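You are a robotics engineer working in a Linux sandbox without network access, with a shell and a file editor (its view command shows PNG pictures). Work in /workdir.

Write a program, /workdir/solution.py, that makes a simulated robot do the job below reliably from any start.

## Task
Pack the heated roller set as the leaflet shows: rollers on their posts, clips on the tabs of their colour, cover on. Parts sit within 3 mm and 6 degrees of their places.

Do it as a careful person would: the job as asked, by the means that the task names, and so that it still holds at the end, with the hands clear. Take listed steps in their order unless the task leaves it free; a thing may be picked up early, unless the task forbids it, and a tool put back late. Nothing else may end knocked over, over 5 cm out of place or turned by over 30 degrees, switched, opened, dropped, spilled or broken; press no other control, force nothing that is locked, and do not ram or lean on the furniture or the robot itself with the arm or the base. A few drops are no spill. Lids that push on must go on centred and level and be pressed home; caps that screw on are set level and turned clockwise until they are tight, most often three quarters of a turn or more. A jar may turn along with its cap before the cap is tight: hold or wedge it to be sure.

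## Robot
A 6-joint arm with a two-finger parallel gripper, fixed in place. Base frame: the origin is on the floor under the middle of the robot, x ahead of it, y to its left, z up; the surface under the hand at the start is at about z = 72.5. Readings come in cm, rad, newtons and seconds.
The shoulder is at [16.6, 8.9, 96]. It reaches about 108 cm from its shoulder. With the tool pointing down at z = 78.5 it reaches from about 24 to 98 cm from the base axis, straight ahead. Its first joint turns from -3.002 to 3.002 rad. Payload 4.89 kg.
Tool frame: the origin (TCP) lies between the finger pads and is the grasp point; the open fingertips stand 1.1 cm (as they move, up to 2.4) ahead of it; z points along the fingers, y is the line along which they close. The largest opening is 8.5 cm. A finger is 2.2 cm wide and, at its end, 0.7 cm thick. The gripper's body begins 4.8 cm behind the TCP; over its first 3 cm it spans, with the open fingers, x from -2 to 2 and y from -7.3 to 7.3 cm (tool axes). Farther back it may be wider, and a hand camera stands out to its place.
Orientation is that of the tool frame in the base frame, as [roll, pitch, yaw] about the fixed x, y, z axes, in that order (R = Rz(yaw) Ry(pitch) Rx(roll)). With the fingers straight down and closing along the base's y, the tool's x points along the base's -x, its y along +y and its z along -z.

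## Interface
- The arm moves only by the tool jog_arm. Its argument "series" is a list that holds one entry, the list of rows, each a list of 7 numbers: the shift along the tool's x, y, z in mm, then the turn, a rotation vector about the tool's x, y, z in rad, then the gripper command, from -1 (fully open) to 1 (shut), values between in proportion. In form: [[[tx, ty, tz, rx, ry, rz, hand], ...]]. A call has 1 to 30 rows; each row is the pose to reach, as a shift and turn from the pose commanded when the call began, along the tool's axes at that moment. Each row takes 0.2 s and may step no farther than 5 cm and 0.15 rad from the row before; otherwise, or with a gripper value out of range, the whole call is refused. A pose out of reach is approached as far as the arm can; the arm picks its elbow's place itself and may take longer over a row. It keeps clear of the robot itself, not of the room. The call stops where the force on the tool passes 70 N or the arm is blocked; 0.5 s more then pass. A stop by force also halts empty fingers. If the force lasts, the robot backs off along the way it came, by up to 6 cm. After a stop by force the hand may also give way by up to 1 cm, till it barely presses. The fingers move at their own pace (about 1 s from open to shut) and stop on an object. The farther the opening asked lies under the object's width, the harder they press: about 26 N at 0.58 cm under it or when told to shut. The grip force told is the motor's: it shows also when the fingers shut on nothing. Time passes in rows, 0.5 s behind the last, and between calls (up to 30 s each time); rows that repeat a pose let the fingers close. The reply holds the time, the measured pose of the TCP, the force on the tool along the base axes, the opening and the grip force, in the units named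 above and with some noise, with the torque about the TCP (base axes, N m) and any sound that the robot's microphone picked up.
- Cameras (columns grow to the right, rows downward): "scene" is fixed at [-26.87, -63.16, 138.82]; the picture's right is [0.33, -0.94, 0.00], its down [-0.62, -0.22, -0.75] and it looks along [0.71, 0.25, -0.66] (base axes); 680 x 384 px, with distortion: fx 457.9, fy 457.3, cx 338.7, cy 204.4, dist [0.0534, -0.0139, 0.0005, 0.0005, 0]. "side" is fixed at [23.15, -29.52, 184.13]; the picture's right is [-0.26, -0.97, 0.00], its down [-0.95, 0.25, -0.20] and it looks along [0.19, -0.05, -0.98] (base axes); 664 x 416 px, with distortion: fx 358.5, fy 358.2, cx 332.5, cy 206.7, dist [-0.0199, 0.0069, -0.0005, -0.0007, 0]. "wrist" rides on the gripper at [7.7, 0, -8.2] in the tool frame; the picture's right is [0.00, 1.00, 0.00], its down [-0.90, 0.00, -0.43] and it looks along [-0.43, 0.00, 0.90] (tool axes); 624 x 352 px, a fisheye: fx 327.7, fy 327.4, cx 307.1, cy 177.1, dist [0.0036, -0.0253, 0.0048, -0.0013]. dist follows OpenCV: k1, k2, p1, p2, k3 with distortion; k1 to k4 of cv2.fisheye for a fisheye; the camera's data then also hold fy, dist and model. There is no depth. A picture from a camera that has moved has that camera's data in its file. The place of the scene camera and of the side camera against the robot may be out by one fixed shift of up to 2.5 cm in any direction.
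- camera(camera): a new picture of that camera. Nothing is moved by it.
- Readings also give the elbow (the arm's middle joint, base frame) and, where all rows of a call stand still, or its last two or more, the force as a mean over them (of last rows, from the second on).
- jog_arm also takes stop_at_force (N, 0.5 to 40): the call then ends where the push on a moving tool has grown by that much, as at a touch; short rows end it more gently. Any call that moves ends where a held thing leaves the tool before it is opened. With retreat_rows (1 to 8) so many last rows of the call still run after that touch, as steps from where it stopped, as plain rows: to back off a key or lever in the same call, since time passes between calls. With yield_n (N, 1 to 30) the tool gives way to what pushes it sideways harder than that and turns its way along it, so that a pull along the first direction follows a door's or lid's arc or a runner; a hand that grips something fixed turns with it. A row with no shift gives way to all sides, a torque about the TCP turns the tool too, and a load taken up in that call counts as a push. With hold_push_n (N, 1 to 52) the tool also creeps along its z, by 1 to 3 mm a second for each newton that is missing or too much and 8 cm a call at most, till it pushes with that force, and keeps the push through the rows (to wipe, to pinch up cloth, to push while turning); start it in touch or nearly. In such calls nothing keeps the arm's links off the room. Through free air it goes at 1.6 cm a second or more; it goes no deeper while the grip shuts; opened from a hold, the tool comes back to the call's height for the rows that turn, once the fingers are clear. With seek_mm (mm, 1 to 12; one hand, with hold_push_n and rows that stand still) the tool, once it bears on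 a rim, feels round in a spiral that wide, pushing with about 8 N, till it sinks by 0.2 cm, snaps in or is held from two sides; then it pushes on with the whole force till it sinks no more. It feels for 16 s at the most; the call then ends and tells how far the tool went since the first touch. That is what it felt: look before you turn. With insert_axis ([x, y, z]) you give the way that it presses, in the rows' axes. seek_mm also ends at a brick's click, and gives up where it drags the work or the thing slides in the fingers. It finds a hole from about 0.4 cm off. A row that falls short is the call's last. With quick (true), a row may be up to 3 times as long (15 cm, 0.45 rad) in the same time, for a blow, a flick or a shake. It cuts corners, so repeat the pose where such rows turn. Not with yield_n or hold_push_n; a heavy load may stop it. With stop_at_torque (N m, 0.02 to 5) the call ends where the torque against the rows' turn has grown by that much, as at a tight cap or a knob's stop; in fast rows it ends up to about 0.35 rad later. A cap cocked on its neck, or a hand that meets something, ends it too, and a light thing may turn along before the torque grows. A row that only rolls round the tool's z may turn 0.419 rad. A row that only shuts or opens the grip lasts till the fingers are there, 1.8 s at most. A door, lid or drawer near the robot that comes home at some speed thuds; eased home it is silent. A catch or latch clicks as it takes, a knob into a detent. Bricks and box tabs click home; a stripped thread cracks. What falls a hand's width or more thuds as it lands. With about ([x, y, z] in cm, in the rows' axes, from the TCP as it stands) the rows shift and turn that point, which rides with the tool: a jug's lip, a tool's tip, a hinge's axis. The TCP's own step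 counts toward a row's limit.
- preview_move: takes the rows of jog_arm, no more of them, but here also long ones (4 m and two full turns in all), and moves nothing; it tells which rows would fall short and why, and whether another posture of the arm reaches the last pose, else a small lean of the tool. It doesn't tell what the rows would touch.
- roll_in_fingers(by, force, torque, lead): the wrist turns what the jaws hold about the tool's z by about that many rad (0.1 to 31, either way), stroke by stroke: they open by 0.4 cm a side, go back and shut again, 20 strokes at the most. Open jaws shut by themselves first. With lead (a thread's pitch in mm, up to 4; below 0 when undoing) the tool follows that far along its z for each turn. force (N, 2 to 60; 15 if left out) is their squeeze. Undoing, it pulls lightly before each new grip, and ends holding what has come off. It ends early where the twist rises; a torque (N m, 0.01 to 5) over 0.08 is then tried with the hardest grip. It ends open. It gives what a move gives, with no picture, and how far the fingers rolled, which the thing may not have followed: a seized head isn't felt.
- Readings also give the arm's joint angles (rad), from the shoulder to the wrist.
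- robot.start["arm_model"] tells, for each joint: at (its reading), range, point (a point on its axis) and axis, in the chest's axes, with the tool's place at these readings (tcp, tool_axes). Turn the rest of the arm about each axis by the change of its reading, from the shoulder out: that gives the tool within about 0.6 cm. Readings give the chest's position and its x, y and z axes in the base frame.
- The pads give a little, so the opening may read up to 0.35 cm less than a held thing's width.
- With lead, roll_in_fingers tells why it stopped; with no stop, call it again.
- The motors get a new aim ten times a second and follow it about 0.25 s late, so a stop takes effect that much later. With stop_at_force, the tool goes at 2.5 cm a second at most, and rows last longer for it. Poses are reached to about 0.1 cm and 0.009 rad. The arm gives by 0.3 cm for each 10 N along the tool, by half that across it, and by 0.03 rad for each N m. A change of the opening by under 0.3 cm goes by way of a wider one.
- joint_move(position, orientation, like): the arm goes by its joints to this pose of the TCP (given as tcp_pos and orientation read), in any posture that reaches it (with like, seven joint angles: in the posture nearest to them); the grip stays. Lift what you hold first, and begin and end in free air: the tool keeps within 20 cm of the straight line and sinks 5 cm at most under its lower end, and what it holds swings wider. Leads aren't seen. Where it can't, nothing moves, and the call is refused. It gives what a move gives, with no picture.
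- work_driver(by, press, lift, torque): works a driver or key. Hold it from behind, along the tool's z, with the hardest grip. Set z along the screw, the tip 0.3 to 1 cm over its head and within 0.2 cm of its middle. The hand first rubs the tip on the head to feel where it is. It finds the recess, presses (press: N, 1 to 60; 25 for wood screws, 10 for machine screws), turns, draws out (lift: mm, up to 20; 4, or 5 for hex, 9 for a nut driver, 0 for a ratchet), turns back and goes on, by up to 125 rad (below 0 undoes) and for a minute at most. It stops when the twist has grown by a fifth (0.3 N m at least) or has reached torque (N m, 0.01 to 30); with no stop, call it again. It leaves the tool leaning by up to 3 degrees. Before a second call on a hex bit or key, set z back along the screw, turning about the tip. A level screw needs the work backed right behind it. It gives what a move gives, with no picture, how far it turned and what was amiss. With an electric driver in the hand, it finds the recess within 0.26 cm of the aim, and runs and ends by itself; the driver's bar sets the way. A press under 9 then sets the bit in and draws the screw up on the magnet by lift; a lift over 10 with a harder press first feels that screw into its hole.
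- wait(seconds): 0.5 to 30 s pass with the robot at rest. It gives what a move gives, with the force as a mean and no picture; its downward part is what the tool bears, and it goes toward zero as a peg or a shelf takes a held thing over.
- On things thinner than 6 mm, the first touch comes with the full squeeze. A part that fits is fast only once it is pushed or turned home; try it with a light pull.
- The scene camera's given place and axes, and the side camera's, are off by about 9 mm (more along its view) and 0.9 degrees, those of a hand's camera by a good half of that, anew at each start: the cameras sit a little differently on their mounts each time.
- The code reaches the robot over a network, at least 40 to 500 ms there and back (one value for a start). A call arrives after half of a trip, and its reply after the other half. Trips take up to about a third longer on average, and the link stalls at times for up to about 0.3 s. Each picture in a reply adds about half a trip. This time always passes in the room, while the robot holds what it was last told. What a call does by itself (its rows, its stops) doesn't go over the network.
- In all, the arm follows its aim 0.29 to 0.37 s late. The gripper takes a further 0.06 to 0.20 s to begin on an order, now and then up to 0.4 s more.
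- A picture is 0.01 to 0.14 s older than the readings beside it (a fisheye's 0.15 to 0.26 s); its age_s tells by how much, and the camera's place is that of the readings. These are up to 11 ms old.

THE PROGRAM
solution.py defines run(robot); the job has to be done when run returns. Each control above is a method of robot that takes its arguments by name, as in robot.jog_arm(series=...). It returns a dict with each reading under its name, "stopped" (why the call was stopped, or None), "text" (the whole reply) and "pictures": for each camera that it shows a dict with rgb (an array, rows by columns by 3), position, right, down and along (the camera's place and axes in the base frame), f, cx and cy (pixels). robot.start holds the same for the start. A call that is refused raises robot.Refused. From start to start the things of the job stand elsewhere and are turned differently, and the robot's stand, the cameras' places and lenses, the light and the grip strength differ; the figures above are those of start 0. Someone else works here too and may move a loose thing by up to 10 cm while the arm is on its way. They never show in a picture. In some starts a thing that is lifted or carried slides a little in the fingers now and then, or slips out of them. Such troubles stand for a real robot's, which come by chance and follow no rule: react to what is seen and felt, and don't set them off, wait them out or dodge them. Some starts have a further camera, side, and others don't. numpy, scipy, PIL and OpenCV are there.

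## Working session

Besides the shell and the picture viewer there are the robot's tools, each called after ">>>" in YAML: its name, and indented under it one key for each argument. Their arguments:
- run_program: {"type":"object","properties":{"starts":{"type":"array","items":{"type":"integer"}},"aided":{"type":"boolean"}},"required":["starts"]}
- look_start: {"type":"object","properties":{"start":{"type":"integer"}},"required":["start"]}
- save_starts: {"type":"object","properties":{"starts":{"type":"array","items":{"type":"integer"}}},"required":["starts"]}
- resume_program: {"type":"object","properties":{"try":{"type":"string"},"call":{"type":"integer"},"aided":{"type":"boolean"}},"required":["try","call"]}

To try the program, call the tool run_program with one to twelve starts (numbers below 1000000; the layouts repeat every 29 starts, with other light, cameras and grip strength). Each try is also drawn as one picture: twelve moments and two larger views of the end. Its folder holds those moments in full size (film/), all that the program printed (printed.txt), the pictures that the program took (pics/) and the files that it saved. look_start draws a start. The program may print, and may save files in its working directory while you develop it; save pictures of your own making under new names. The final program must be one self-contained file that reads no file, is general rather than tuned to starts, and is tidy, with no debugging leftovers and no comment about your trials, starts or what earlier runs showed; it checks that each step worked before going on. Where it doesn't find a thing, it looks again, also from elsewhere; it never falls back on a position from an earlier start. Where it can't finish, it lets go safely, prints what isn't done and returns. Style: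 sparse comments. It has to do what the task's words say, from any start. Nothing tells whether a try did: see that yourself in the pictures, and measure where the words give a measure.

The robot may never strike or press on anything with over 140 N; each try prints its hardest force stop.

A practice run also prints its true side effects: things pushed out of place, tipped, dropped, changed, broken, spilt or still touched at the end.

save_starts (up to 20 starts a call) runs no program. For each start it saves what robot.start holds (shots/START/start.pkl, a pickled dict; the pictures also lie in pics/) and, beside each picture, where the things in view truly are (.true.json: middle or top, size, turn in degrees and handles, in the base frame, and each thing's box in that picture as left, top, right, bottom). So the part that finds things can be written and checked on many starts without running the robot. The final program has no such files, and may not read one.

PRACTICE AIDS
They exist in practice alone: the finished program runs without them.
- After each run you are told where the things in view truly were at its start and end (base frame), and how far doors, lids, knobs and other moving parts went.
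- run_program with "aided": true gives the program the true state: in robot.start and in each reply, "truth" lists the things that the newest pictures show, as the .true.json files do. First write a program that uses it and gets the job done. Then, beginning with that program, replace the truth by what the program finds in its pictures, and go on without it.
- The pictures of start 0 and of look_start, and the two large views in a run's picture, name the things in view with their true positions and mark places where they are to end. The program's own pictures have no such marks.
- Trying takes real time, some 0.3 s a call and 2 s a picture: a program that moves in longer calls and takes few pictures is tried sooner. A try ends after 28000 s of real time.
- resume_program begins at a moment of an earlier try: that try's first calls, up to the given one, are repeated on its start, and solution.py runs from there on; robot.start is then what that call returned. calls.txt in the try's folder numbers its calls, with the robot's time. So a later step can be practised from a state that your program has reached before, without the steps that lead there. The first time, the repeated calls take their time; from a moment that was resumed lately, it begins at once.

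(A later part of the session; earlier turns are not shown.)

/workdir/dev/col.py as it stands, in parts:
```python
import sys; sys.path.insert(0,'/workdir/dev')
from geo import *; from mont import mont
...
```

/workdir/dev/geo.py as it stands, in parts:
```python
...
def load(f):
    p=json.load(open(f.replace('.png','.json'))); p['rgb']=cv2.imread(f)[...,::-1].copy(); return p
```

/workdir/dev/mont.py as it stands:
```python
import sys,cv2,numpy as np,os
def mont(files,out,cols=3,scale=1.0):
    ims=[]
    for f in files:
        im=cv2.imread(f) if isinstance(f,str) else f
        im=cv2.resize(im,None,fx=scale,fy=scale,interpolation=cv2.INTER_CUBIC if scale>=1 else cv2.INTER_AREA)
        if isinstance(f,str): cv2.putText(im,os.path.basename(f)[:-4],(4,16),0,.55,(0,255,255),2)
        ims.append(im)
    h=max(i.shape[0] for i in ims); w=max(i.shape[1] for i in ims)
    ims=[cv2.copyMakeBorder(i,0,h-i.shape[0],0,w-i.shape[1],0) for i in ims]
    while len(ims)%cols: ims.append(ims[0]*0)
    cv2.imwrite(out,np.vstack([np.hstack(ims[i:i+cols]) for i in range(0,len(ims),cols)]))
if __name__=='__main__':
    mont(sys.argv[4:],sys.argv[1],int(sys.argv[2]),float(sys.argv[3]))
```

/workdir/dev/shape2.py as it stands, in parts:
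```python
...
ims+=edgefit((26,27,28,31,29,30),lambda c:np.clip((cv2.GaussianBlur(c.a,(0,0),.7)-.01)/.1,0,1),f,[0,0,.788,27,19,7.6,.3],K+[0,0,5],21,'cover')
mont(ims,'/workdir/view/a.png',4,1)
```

```bash
cd /workdir; grep -E '^(go|CLIP|ROLLER|COVER|sound|heard)' runs/005_start0/printed.txt | sed 's/the force on the tool changed by as much as was asked; the commanded pose now lies on the row.s line, as far along as the tool got/FORCE/' | cut -c1-220
python3 - <<'EOF'
import sys; sys.path.insert(0,'/workdir/dev')
from mont import *; import pickle
L=pickle.load(open('runs/005_start0/log.pkl','rb'))
def im(i):
    x=L[i]['pic']['rgb'][...,::-1].copy(); cv2.putText(x,str(i)+L[i]['tag'],(4,16),0,.55,(0,255,255),2); return x
mont([im(i) for i in range(len(L))],'view/a.png',4,.8)
EOF
```

```text
go [ 46.4 -20.7  90. ] err [0.02 0.03 0.06] [1.89 1.73 0.49] None t 2.2 real 1.4 F [0.3, 1.1, 0.4] None w 3.23 0.1 []
go [ 46.4  -20.7   89.98] err [ 0.02 -0.01  0.02] [1.89 1.73 0.49] None t 3.7 real 0.8 F [0.2, 0.0, -0.1] None w 3.23 0.1 []
go [ 46.4  -20.7   89.93] err [ 0.02 -0.01  0.07] [1.89 1.73 0.49] None t 5.0 real 0.7 F [0.1, 0.9, -0.3] None w 3.23 0.1 []
go [ 46.4  -20.7   89.83] err [ 0.03  0.02 -0.05] [1.89 1.73 0.49] None t 6.3 real 0.8 F [-1.5, -0.9, -0.6] None w 3.23 0.1 []
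go [ 46.4  -20.7   89.63] err [ 0.02  0.03 -0.04] [1.89 1.73 0.49] None t 7.7 real 1.4 F [-0.2, -0.1, -0.9] None w 3.23 0.0 []
go [ 46.4  -20.7   89.33] err [ 0.04  0.02 -0.03] [1.89 1.73 0.49] None t 9.0 real 0.8 F [-0.1, 0.4, 0.3] None w 3.23 0.1 []
go [ 46.4  -20.7   88.83] err [ 0.03  0.01 -0.04] [1.89 1.73 0.49] None t 10.4 real 0.8 F [0.3, -0.6, -0.6] None w 3.23 0.0 []
go [ 46.4  -20.7   88.83] err [ 0.03  0.01 -0.04] [1.89 1.73 0.49] None t 11.7 real 0.7 F [0.4, 0.6, -1.2] [-0.19, 0.05, 0.12] w 3.23 0.1 []
go [ 46.4  -20.7   88.83] err [ 0.03  0.01 -0.04] [1.89 1.73 0.49] None t 13.1 real 1.4 F [0.6, -0.8, -0.1] [0.12, -0.09, -0.12] w 3.23 0.1 []
CLIP
go [ 46.4 -20.7  80. ] err [-0.06  0.   -0.09] [1.89 1.73 0.49] None t 14.8 real 1.0 F [0.3, -0.1, 0.7] None w 3.23 0.1 []
go [ 46.4 -20.7  76. ] err [0.06 0.05 0.01] [1.89 1.73 0.49] None t 18.1 real 1.5 F [0.4, 0.3, -1.3] None w 3.23 0.1 []
go [ 46.4 -20.7  76. ] err [0.05 0.06 0.01] [1.89 1.73 0.49] None t 19.6 real 1.7 F [0.3, -1.1, 0.5] [0.15, 0.07, -0.01] w 1.81 25.7 []
go [ 46.4 -20.7  88. ] err [ 0.09 -0.1   0.03] [3.86 1.41 0.48] None t 21.8 real 1.9 F [0.2, 0.2, 0.2] None w 1.81 25.6 []
go [ 52.92 -47.03  87.5 ] err [-0.02  0.03 -0.06] [-5.37  2.54 -0.2 ] None t 24.9 real 2.0 F [-0.1, 0.9, -0.7] None w 1.81 25.6 []
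go [ 52.92 -47.03  83.2 ] err [0.01 0.06 0.  ] [-5.37  2.54 -0.2 ] None t 26.5 real 1.7 F [-0.1, -0.1, -0.3] None w 1.81 25.7 []
go [ 52.92 -47.03  79.6 ] err [0.03 0.04 0.2 ] [-5.37  2.54 -0.2 ] stopped in row 14: FORCE t 30.8 real 2.7 F [0.2, 0.5, 0.2] None w 1.81 25.8 []
go [ 52.95 -46.99  79.8 ] err [0.01 0.   0.  ] [0. 0. 0.] None t 32.5 real 1.9 F [0.6, 0.2, -0.1] [-0.19, -0.01, 0.08] w 1.81 25.9 []
go [ 52.95 -46.99  79.8 ] err [0. 0. 0.] [0. 0. 0.] None t 34.3 real 0.9 F [-0.2, 0.2, -0.4] [-0.12, -0.13, -0.14] w 2.58 0.1 []
go [ 52.92 -47.03  87.5 ] err [ 0.03  0.01 -0.05] [0. 0. 0.] None t 35.9 real 0.7 F [0.1, 0.0, -0.1] None w 2.58 0.0 []
ROLLER 3.6 0
go [ 27.3 -37.2  91. ] err [ 0.11 -0.01  0.  ] [-1.   -1.83 -0.19] None t 38.9 real 1.3 F [-0.1, 0.0, -0.2] None w 5.0 0.1 []
go [ 27.3 -37.2  82.5] err [-0.05  0.   -0.03] [ 0.42 -0.42 -0.19] None t 40.6 real 0.8 F [-0.2, 0.2, -0.1] None w 5.0 0.0 []
go [ 27.3 -37.2  77.8] err [-0.01 -0.04  0.05] [ 0.42 -0.42 -0.19] None t 44.1 real 1.4 F [0.1, -0.8, 0.9] None w 5.0 0.1 []
go [ 27.3 -37.2  77.8] err [-0.01 -0.03  0.06] [ 0.42 -0.42 -0.19] None t 46.3 real 1.9 F [0.2, 0.1, 0.6] [-0.03, -0.21, 0.23] w 3.59 24.9 []
go [ 27.3 -37.2  91. ] err [ 0.05 -0.11 -0.1 ] [ 1.7   1.13 -0.19] None t 48.7 real 1.6 F [0.1, -0.4, -0.4] None w 3.59 25.4 []
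go [ 54.79 -42.94  90.5 ] err [ 0.04 -0.14 -0.04] [ 3.6  4.  -1.6] None t 51.5 real 2.3 F [0.7, -0.3, -0.6] None w 3.59 25.1 []
go [ 54.79 -42.94  87.1 ] err [-0.02 -0.05 -0.02] [ 1.6  4.  -1.6] None t 52.8 real 2.0 F [0.6, 0.1, -0.8] None w 3.59 25.3 []
go [ 54.79 -42.94  81.4 ] err [-0.   -0.02  0.25] [ 1.6  4.  -1.6] None t 57.4 real 4.6 F [-0.9, 0.8, 5.4] None w 3.59 25.4 []
go [ 54.79 -42.94  81.4 ] err [ 0.01 -0.03  0.25] [ 1.6  4.  -1.6] None t 59.2 real 2.6 F [-0.2, 0.9, 3.9] [-0.78, 0.97, 4.75] w 3.59 25.6 []
go [ 54.79 -42.94  81.4 ] err [ 0.01 -0.03  0.25] [ 1.6  4.  -1.6] None t 61.2 real 1.6 F [0.0, 0.7, -0.2] [0.09, 0.01, 0.07] w 4.42 0.0 []
go [ 54.79 -42.94  90.5 ] err [ 0.08  0.   -0.04] [ 1.6  4.  -1.6] None t 63.0 real 1.1 F [0.3, -0.2, -1.0] None w 4.42 0.1 []
ROLLER 3.6 0.15
go [ 22.4 -60.5  91. ] err [-0.02 -0.05  0.01] [ 1.    1.83 -0.19] None t 66.7 real 1.7 F [-0.3, -0.1, 0.3] None w 5.03 0.0 []
go [ 22.4 -60.5  82.5] err [-0.03 -0.02 -0.01] [ 1.    1.83 -0.19] None t 68.4 real 0.9 F [-0.6, -1.0, -0.2] None w 5.03 0.0 []
go [ 22.4 -60.5  77.8] err [-0.02 -0.08  0.03] [ 0.29  2.54 -0.19] None t 72.0 real 1.4 F [1.0, -1.7, 0.2] None w 5.03 0.1 []
go [ 22.4 -60.5  77.8] err [-0.02 -0.08  0.05] [ 0.29  2.54 -0.19] None t 74.4 real 1.6 F [-0.8, 0.0, -0.7] [-0.03, 0.02, -0.11] w 3.58 25.4 []
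go [ 22.4 -60.5  91. ] err [-0.05 -0.02 -0.05] [ 0.29  2.54 -0.19] None t 76.8 real 2.1 F [1.2, 0.2, -0.7] None w 3.58 25.6 []
go [ 58.65 -39.09  90.5 ] err [ 0.09  0.04 -0.05] [-1.59 -2.   -1.59] None t 80.2 real 3.1 F [-0.5, -0.8, 0.5] None w 3.58 25.7 []
go [ 58.65 -39.09  87.1 ] err [ 0.06  0.01 -0.06] [-1.59 -2.   -1.59] None t 81.6 real 2.0 F [0.3, -0.1, -0.4] None w 3.58 25.6 []
go [ 58.65 -39.09  81.4 ] err [0.03 0.05 0.24] [-0.59 -2.   -1.59] None t 86.2 real 4.6 F [-0.2, 2.5, 3.9] None w 3.58 25.3 []
go [ 58.65 -39.09  81.4 ] err [0.03 0.05 0.24] [-0.59 -2.   -1.59] None t 88.0 real 2.9 F [-0.5, 1.2, 3.2] [0.14, 1.34, 3.36] w 3.58 25.0 []
go [ 58.65 -39.09  81.4 ] err [0.03 0.07 0.01] [-0.59 -2.   -1.59] None t 90.0 real 1.7 F [-0.6, -0.1, -0.7] [-0.3, 0.25, 0.58] w 4.39 0.0 []
go [ 58.65 -39.09  90.5 ] err [0.   0.08 0.02] [-0.59 -2.   -1.59] None t 91.8 real 1.0 F [0.0, -0.1, 0.1] None w 4.39 0.1 []
ROLLER 2.9 0.25
go [ 31.  -42.5  91. ] err [-0.04  0.03  0.06] [3.95 1.71 3.8 ] None t 94.8 real 1.5 F [0.4, 0.2, -0.8] None w 4.39 0.0 []
go [ 31.  -42.5  82.5] err [ 0.  -0.1  0.1] [ 3.96 -1.12  3.8 ] None t 96.5 real 0.8 F [-0.5, -0.2, 0.3] None w 4.39 0.1 []
go [ 31.  -42.5  77.8] err [-0.02  0.01  0.06] [5.37 0.3  3.8 ] None t 100.1 real 1.4 F [0.7, -0.1, 0.5] None w 4.39 0.2 []
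go [ 31.  -42.5  77.8] err [-0.02  0.01  0.08] [5.37 0.3  3.8 ] None t 101.9 real 1.9 F [-0.2, 0.5, 0.3] [0.12, -0.06, 0.24] w 2.91 25.7 []
go [ 31.  -42.5  91. ] err [ 0.05 -0.02  0.04] [5.37 0.3  3.8 ] None t 104.3 real 2.3 F [-0.5, 0.0, 0.3] None w 2.91 25.7 []
go [ 50.54 -39.04  90.5 ] err [ 0.07 -0.03 -0.05] [ 1.6  5.  -1.6] None t 106.7 real 2.6 F [-0.6, -0.3, -0.1] None w 2.91 25.3 []
go [ 50.54 -39.04  87.1 ] err [-0.05 -0.03  0.04] [ 0.6   5.   -1.59] None t 108.0 real 1.9 F [0.5, 0.6, -0.1] None w 2.91 26.0 []
go [ 50.54 -39.04  81.4 ] err [0.08 0.01 4.58] [ 8.59 -1.01 -1.59] stopped in row 6: FORCE t 110.6 real 2.5 F [0.0, 1.6, 0.4] None w 2.91 25.5 []
go [ 50.62 -39.03  85.98] err [-0.01  0.    0.  ] [0. 0. 0.] None t 112.3 real 1.8 F [1.5, 1.7, 2.6] [0.87, 1.59, 1.61] w 2.91 26.2 []
go [ 50.62 -39.03  85.98] err [-0.06 -0.1  -0.08] [-7.    3.01  0.  ] None t 113.6 real 1.2 F [0.1, 0.3, 0.0] [0.05, 0.49, 0.46] w 3.68 0.1 []
go [ 50.54 -39.04  90.5 ] err [-0.08 -0.09 -0.06] [-7.    3.01  0.  ] None t 115.2 real 1.4 F [0.2, 0.1, -0.6] None w 3.68 0.0 []
ROLLER 2.3 0.35
go [ 12.9 -50.4  91. ] err [ 0.08 -0.16  0.13] [-9.61  1.12  1.78] None t 118.8 real 1.5 F [0.2, 0.8, -0.7] None w 3.68 0.0 []
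go [ 12.9 -50.4  82.5] err [0.   0.01 0.14] [-10.32   1.82   1.78] None t 120.6 real 0.9 F [0.2, -0.6, -0.3] None w 3.68 0.0 []
go [ 12.9 -50.4  77.8] err [ 0.   -0.21  0.07] [-10.32   1.82   1.78] None t 124.1 real 1.5 F [-0.2, -0.9, 0.3] None w 3.68 0.1 []
go [ 12.9 -50.4  77.8] err [ 0.   -0.21  0.08] [-10.32   1.82   1.78] None t 125.7 real 1.1 F [0.6, -0.7, 0.5] [-0.03, -0.11, 0.15] w 2.23 26.1 []
go [ 12.9 -50.4  91. ] err [-0.04 -0.05  0.09] [-9.61  1.12  1.78] None t 128.2 real 2.2 F [-0.4, -0.2, 0.8] None w 2.23 26.0 []
go [ 46.68 -35.33  90.5 ] err [-0.04 -0.02 -0.11] [-5.59 -2.    0.59] None t 131.4 real 3.6 F [-0.2, 0.2, -0.3] None w 2.23 26.1 []
go [ 46.68 -35.33  87.1 ] err [-0.06 -0.05 -0.07] [-5.59 -2.    0.59] None t 132.7 real 1.2 F [0.5, 0.0, -0.5] None w 2.23 26.2 []
go [ 46.68 -35.33  81.4 ] err [-0.08 -0.05  4.86] [-5.59 -2.    0.59] stopped in row 4: FORCE t 134.9 real 1.9 F [0.2, 0.2, 0.7] None w 2.23 25.3 []
go [ 46.6  -35.38  86.26] err [0. 0. 0.] [0. 0. 0.] None t 136.6 real 2.1 F [-0.3, 1.0, -0.1] [0.13, 0.12, 0.08] w 2.23 26.0 []
go [ 46.6  -35.38  86.26] err [ 0.    0.   -0.01] [0. 0. 0.] None t 138.0 real 2.0 F [-0.2, 0.2, -0.2] [-0.16, -0.14, -0.01] w 3.12 0.1 []
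go [ 46.68 -35.33  90.5 ] err [ 0.01  0.05 -0.04] [0. 0. 0.] None t 139.6 real 1.3 F [-0.1, 0.7, 0.5] None w 3.12 0.1 []
ROLLER 2.3 0
go [ 37.6 -65.3  91. ] err [ 0.05 -0.04  0.1 ] [-2.55  2.54  3.81] None t 142.8 real 1.2 F [-0.6, 0.2, 0.6] None w 3.69 0.1 []
go [ 37.6 -65.3  82.5] err [0.03 0.03 0.07] [-3.25  3.24  3.81] None t 144.6 real 0.8 F [0.1, -0.1, 0.5] None w 3.69 0.0 []
go [ 37.6 -65.3  77.8] err [0.03 0.01 0.2 ] [-3.25  3.24  3.81] None t 148.2 real 1.7 F [0.0, 0.4, 0.1] None w 3.69 0.0 []
go [ 37.6 -65.3  77.8] err [0.02 0.01 0.21] [-3.25  3.24  3.81] None t 149.9 real 1.2 F [-0.2, -0.1, -0.5] [0.06, -0.1, 0.02] w 2.25 25.9 []
go [ 37.6 -65.3  91. ] err [0.11 0.06 0.17] [-3.25  3.24  3.81] None t 152.3 real 1.8 F [-0.4, 0.1, 0.2] None w 2.25 26.2 []
go [ 50.89 -31.12  90.5 ] err [0.05 0.1  0.02] [1.58 3.   5.59] None t 155.5 real 3.0 F [0.5, -0.5, -0.1] None w 2.25 25.7 []
go [ 50.89 -31.12  87.1 ] err [ 0.07 -0.01 -0.04] [0.58 3.   5.59] None t 156.8 real 2.0 F [-0.1, -0.1, 0.0] None w 2.25 25.8 []
go [ 50.89 -31.12  81.4 ] err [ 0.05 -0.    4.61] [0.58 3.   5.59] stopped in row 5: FORCE t 159.4 real 2.5 F [-0.1, 0.4, -1.1] None w 2.25 25.6 []
go [ 50.94 -31.12  86.01] err [ 0.    0.   -0.01] [-0.01  2.    0.  ] None t 161.1 real 2.0 F [0.0, 0.5, 0.7] [0.04, 0.08, 0.12] w 2.25 26.2 []
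go [ 50.94 -31.12  86.01] err [ 0.    0.   -0.01] [0. 0. 0.] None t 163.1 real 1.9 F [-0.1, 1.3, -1.3] [0.07, 0.07, 0.0] w 3.07 0.1 []
go [ 50.89 -31.12  90.5 ] err [-0.05 -0.    0.01] [0. 0. 0.] None t 164.7 real 0.9 F [0.4, -0.1, 0.2] None w 3.07 0.1 []
COVER
go [ 82.13 -11.27  95.  ] err [ 0.02 -0.02 -0.17] [-6.78 -1.14 -3.28] None t 168.5 real 1.6 F [-0.7, 0.1, 1.2] None w 3.07 0.0 []
go [ 82.13 -11.27  86.5 ] err [ 0.07 -0.13 -0.05] [-4.66 -1.84 -5.29] None t 170.3 real 0.9 F [0.1, -0.6, 1.1] None w 3.07 0.0 []
go [ 82.13 -11.27  82.9 ] err [ 0.04 -0.14 -0.07] [-4.66 -1.84 -5.29] None t 173.4 real 1.1 F [-0.2, 0.2, -0.2] None w 3.07 0.1 []
go [ 82.13 -11.27  82.9 ] err [ 0.03 -0.14 -0.06] [-3.95 -1.13 -3.29] None t 174.9 real 0.9 F [-0.2, 0.0, 1.3] [-0.55, 0.35, 0.1] w 1.59 25.9 []
go [ 82.13 -11.27  95.  ] err [ 0.03 -0.1  -0.1 ] [-5.37 -2.54 -5.29] None t 178.4 real 2.2 F [0.3, 0.6, -2.6] [-0.01, -0.1, -2.29] w 1.59 25.5 []
go [ 55.5  -34.31  95.  ] err [-0.11  0.   -0.08] [-6.08 -1.83 -1.8 ] None t 182.4 real 2.8 F [-0.8, 0.4, -2.2] None w 1.59 25.8 []
go [ 55.5  -34.31  88.  ] err [-0.07  0.   -0.06] [-5.37 -2.54 -1.8 ] None t 186.9 real 3.2 F [0.1, -0.2, -2.0] None w 1.59 25.0 []
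go [ 55.5  -34.31  85.5 ] err [-0.08 -0.03  0.34] [-3.95 -1.13  0.2 ] stopped in row 14: FORCE t 191.2 real 3.3 F [0.4, -0.2, -2.0] None w 1.59 25.9 []
go [ 55.42 -34.34  85.84] err [0.02 0.   0.01] [-1.42 -1.41 -2.  ] None t 192.9 real 1.3 F [0.2, 0.4, -2.9] [-0.01, 0.22, -2.61] w 1.59 25.8 []
go [ 55.42 -34.34  85.84] err [0.02 0.   0.01] [-1.42 -1.41 -2.  ] None t 194.5 real 0.9 F [-0.2, -0.1, -0.6] [-0.06, 0.25, -0.37] w 3.05 0.1 []
go [ 55.5  -34.31  97.5 ] err [ 0.09  0.03 -0.08] [-1.42 -1.41 -2.  ] None t 196.3 real 0.9 F [0.0, -0.4, 0.3] None w 3.05 0.0 []
go [ 55.5  -34.31  97.5 ] err [-0.02 -0.04 -0.03] [3.25 3.82 0.81] None t 200.3 real 1.9 F [0.8, 0.3, -0.9] None w 3.05 0.0 []
go [ 40. -20.  95.] err [ 0.   -0.03 -0.01] [ 0.42 -0.42  1.81] None t 203.2 real 1.2 F [-0.5, -0.7, -0.2] None w 3.05 0.2 []
go [ 40. -20.  77.] err [ 0.02 -0.01 -0.03] [ 1.13 -1.13  1.81] None t 205.4 real 1.1 F [0.0, 0.3, 0.1] None w 1.93 0.0 []
go [ 40. -20.  74.] err [ 0.06 -0.01  0.92] [ 0.42 -0.42  1.81] stopped in row 23: FORCE t 210.8 real 2.4 F [0.6, 0.9, 0.1] None w 1.93 0.1 []
go [ 40.06 -20.01  74.92] err [0. 0. 0.] [-0.7  -2.12  0.  ] None t 212.6 real 1.0 F [0.3, 0.4, -0.6] [0.19, 0.13, 0.1] w 1.93 0.1 []
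go [ 40. -20.  95.] err [ 0.04  0.04 -0.09] [-0.7  -2.12  0.  ] None t 214.9 real 2.0 F [-1.2, -0.4, 1.0] None w 1.93 0.1 []
```

View /workdir/view/a.png

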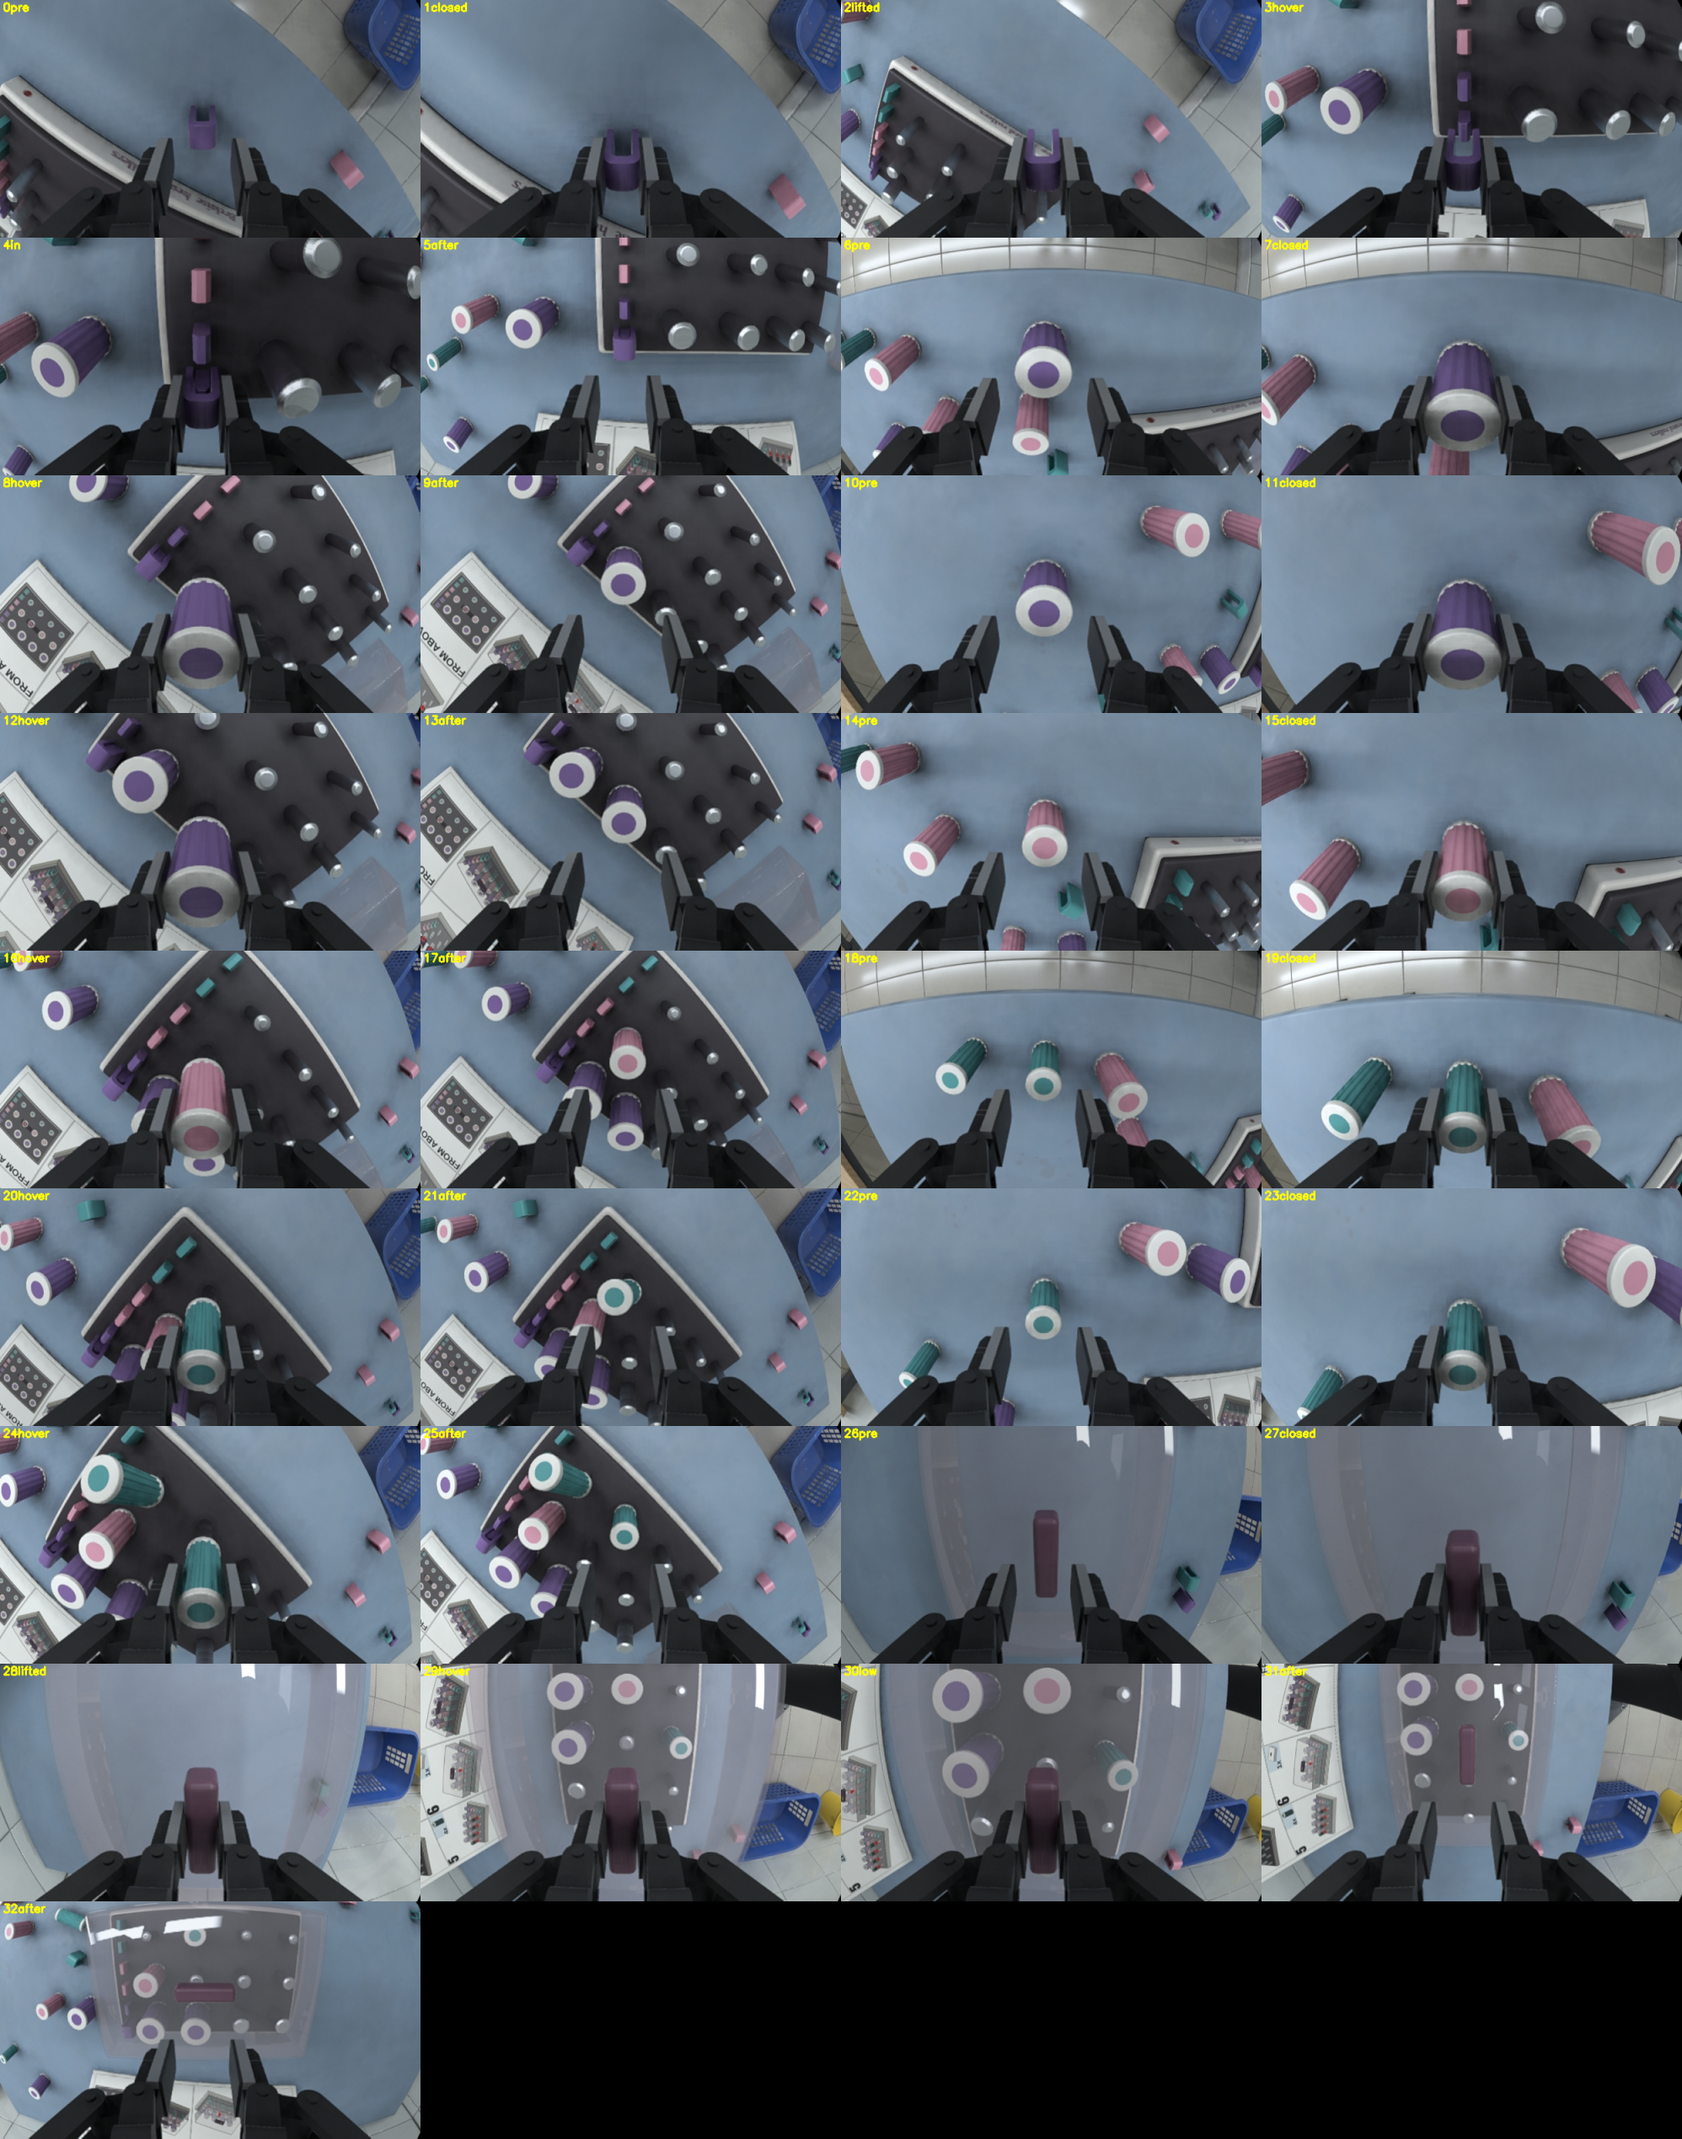

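```bash
cd /workdir; ls; ls dev runs shots | head -80; cat dev/geo.py dev/mv.py dev/mv2.py dev/kin.py
```

```text
dev
pics
runs
shots
solution.py
start0
view
dev:
__pycache__
ba1.pkl
ba1.py
col.py
geo.py
kin.py
mont.py
mv.py
mv2.py
shape.py
shape2.py

runs:
003_start0
004_start0
005_start0

shots:
0
1
10
11
12
13
14
15
16
17
18
19
2
20
21
22
23
24
25
26
27
28
3
4
5
6
7
8
9
import numpy as np, cv2, pickle, json, glob
class Cam:
    def __init__(s,p):
        s.p=np.array(p['position'],float)
        R=np.array([p['right'],p['down'],p['along']],float).T
        u,_,vt=np.linalg.svd(R); s.R=u@vt
        s.K=np.array([[p['f'],0,p['cx']],[0,p.get('fy',p['f']),p['cy']],[0,0,1.]])
        s.d=np.array(p.get('dist',[0,0,0,0]),float); s.fish=p.get('model')=='fisheye'
        s.rgb=p.get('rgb')
    def rays(s,uv):
        uv=np.asarray(uv,float).reshape(-1,1,2)
        n=(cv2.fisheye.undistortPoints(uv,s.K,s.d) if s.fish else cv2.undistortPoints(uv,s.K,s.d)).reshape(-1,2)
        r=np.c_[n,np.ones(len(n))]@s.R.T
        return r/np.linalg.norm(r,axis=1,keepdims=True)
    def at(s,uv,z):
        r=s.rays(uv); return s.p+r*((z-s.p[2])/r[:,2])[:,None]
    def px(s,P):
        Q=(np.asarray(P,float).reshape(-1,3)-s.p)@s.R
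        if s.fish:
            r=np.hypot(Q[:,0],Q[:,1]); th=np.arctan2(r,Q[:,2]); t2=th*th
            k=th*(1+t2*(s.d[0]+t2*(s.d[1]+t2*(s.d[2]+t2*s.d[3]))))/np.maximum(r,1e-9)
            return np.c_[s.K[0,0]*Q[:,0]*k+s.K[0,2],s.K[1,1]*Q[:,1]*k+s.K[1,2]]
        return cv2.projectPoints(Q,np.zeros(3),np.zeros(3),s.K,s.d)[0].reshape(-1,2)
def start(s): return pickle.load(open(f'/workdir/shots/{s}/start.pkl','rb'))
def load(f):
    p=json.load(open(f.replace('.png','.json'))); p['rgb']=cv2.imread(f)[...,::-1].copy(); return p
import numpy as np, time
from scipy.spatial.transform import Rotation as Rot
def frame(head, lean=0.0):
    """tool down; camera looks toward heading `head` (deg); lean (deg) tips the fingers toward the heading"""
    return Rot.from_euler('z',head,degrees=True).as_matrix()@Rot.from_euler('y',-lean,degrees=True).as_matrix()@np.diag([-1.,1,-1])
class Arm:
    def __init__(s,robot):
        s.r=robot; s.last=robot.start; s.hand=-1
    @property
    def p(s): return np.array(s.last['tcp_pos'],float)
    @property
    def R(s): return Rot.from_euler('xyz',s.last['orientation']).as_matrix()
    def go(s,p=None,R=None,hand=None,step=4.0,hold=1,**kw):
        p=s.p if p is None else np.array(p,float); R=s.R if R is None else R
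        if hand is not None: s.hand=hand
        d=s.R.T@(p-s.p)*10; w=Rot.from_matrix(s.R.T@R).as_rotvec()
        n=int(max(1,np.ceil(np.linalg.norm(d)/10/step),np.ceil(np.linalg.norm(w)/.14)))
        if n+hold>30:
            s.go((s.p+p)/2,s.R@Rot.from_rotvec(w/2).as_matrix(),step=step,hold=0,**kw)
            return s.go(p,R,step=step,hold=hold,**kw)
        rows=[[*(d*i/n),*(w*i/n),s.hand] for i in range(1,n+1)]
        rows+=[rows[-1]]*hold
        t=time.time()
        s.last=s.r.jog_arm(series=[[[float(x) for x in r] for r in rows]],**kw)
        print('go',p.round(2),'->',s.p,s.last['stopped'],list(s.last.get('pictures',{})),'t',s.last['time_s'],'real %.1f'%(time.time()-t),'F',s.last['contact_force'],'w',s.last['gripper_width'])
        return s.last
import numpy as np, time, pickle
from scipy.spatial.transform import Rotation as Rot
from mv import frame
np.set_printoptions(precision=2,suppress=True)
class Arm:
    def __init__(s,robot):
        s.r=robot; s.last=robot.start; s.hand=-1; s.cp=s.p; s.cR=s.R; s.log=[]
    @property
    def p(s): return np.array(s.last['tcp_pos'],float)
    @property
    def R(s): return Rot.from_euler('xyz',s.last['orientation']).as_matrix()
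    def go(s,p=None,R=None,w=None,step=4.0,hold=1,**kw):
        p=s.cp if p is None else np.array(p,float); R=s.cR if R is None else R
        if w is not None: s.hand=1-2*w/8.5
        d=s.cR.T@(p-s.cp)*10; w=Rot.from_matrix(s.cR.T@R).as_rotvec()
        n=int(max(1,np.ceil(np.linalg.norm(d)/10/step),np.ceil(np.linalg.norm(w)/.14)))
        rows=[[*(d*i/n),*(w*i/n),s.hand] for i in range(1,n+1)]
        rows+=[rows[-1]]*hold
        t=time.time()
        s.last=s.r.jog_arm(series=[[[float(x) for x in r] for r in rows]],**kw)
        print('go',p,'err',s.p-p,Rot.from_matrix(s.R@R.T).as_rotvec()*1000,s.last['stopped'],'t',s.last['time_s'],'real %.1f'%(time.time()-t),'F',s.last['contact_force'],s.last.get('mean force'),'w',s.last['gripper_width'],s.last['grasp_force'],[l for l in s.last['text'].split('\n') if 'sound' in l or 'heard' in l])
        if s.last['stopped']: print(s.last['text']); s.cp=s.p; s.cR=s.R
        else: s.cp=p; s.cR=R
        return s.last
    def look(s,tag):
        r=s.r.camera(camera='wrist'); s.log.append(dict(tag=tag,p=s.p,R=s.R,pic=r['pictures']['wrist'],w=s.last['gripper_width'],truth=r.get('truth')))
        pickle.dump(s.log,open('log.pkl','wb'))
import numpy as np
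from scipy.spatial.transform import Rotation as Rot
class Kin:
    def __init__(s,start):
        m=start['arm_model']; k=[i for i,a in enumerate(m['axis']) if np.linalg.norm(a)>.5]
        s.k=k; s.at=np.array(m['at'])[k]; s.lim=np.array(m['range'])[k]
        s.pt=np.array(m['point'])[k]+start['chest position']; s.ax=np.array(m['axis'])[k]
        s.ax/=np.linalg.norm(s.ax,axis=1,keepdims=True)
        s.p0=np.array(m['tcp'])+start['chest position']; s.R0=np.array(m['tool_axes']).T
    def fk(s,q):
        R=np.eye(3); t=np.zeros(3); P=[];A=[]
        for a,p,Q in zip(s.ax,s.pt,Rot.from_rotvec(s.ax*(q-s.at)[:,None]).as_matrix()):
            P.append(R@p+t); A.append(R@a); t=t+R@(p-Q@p); R=R@Q
        return R@s.p0+t,R@s.R0,np.array(P),np.array(A)
    def ik(s,p,R,q):
        q=np.array(q,float)
        for i in range(60):
            p1,R1,P,A=s.fk(q)
            e=np.r_[p-p1,30*Rot.from_matrix(R@R1.T).as_rotvec()]
            if np.linalg.norm(e)<.02: return q
            J=np.r_[np.cross(A,p1-P).T,30*A.T]
            dq=np.linalg.solve(J.T@J+.5*np.eye(6),J.T@e)
            q=q+dq*min(1,.4/np.abs(dq).max()); q[:5]=np.clip(q[:5],s.lim[:5,0],s.lim[:5,1])
        return None
```

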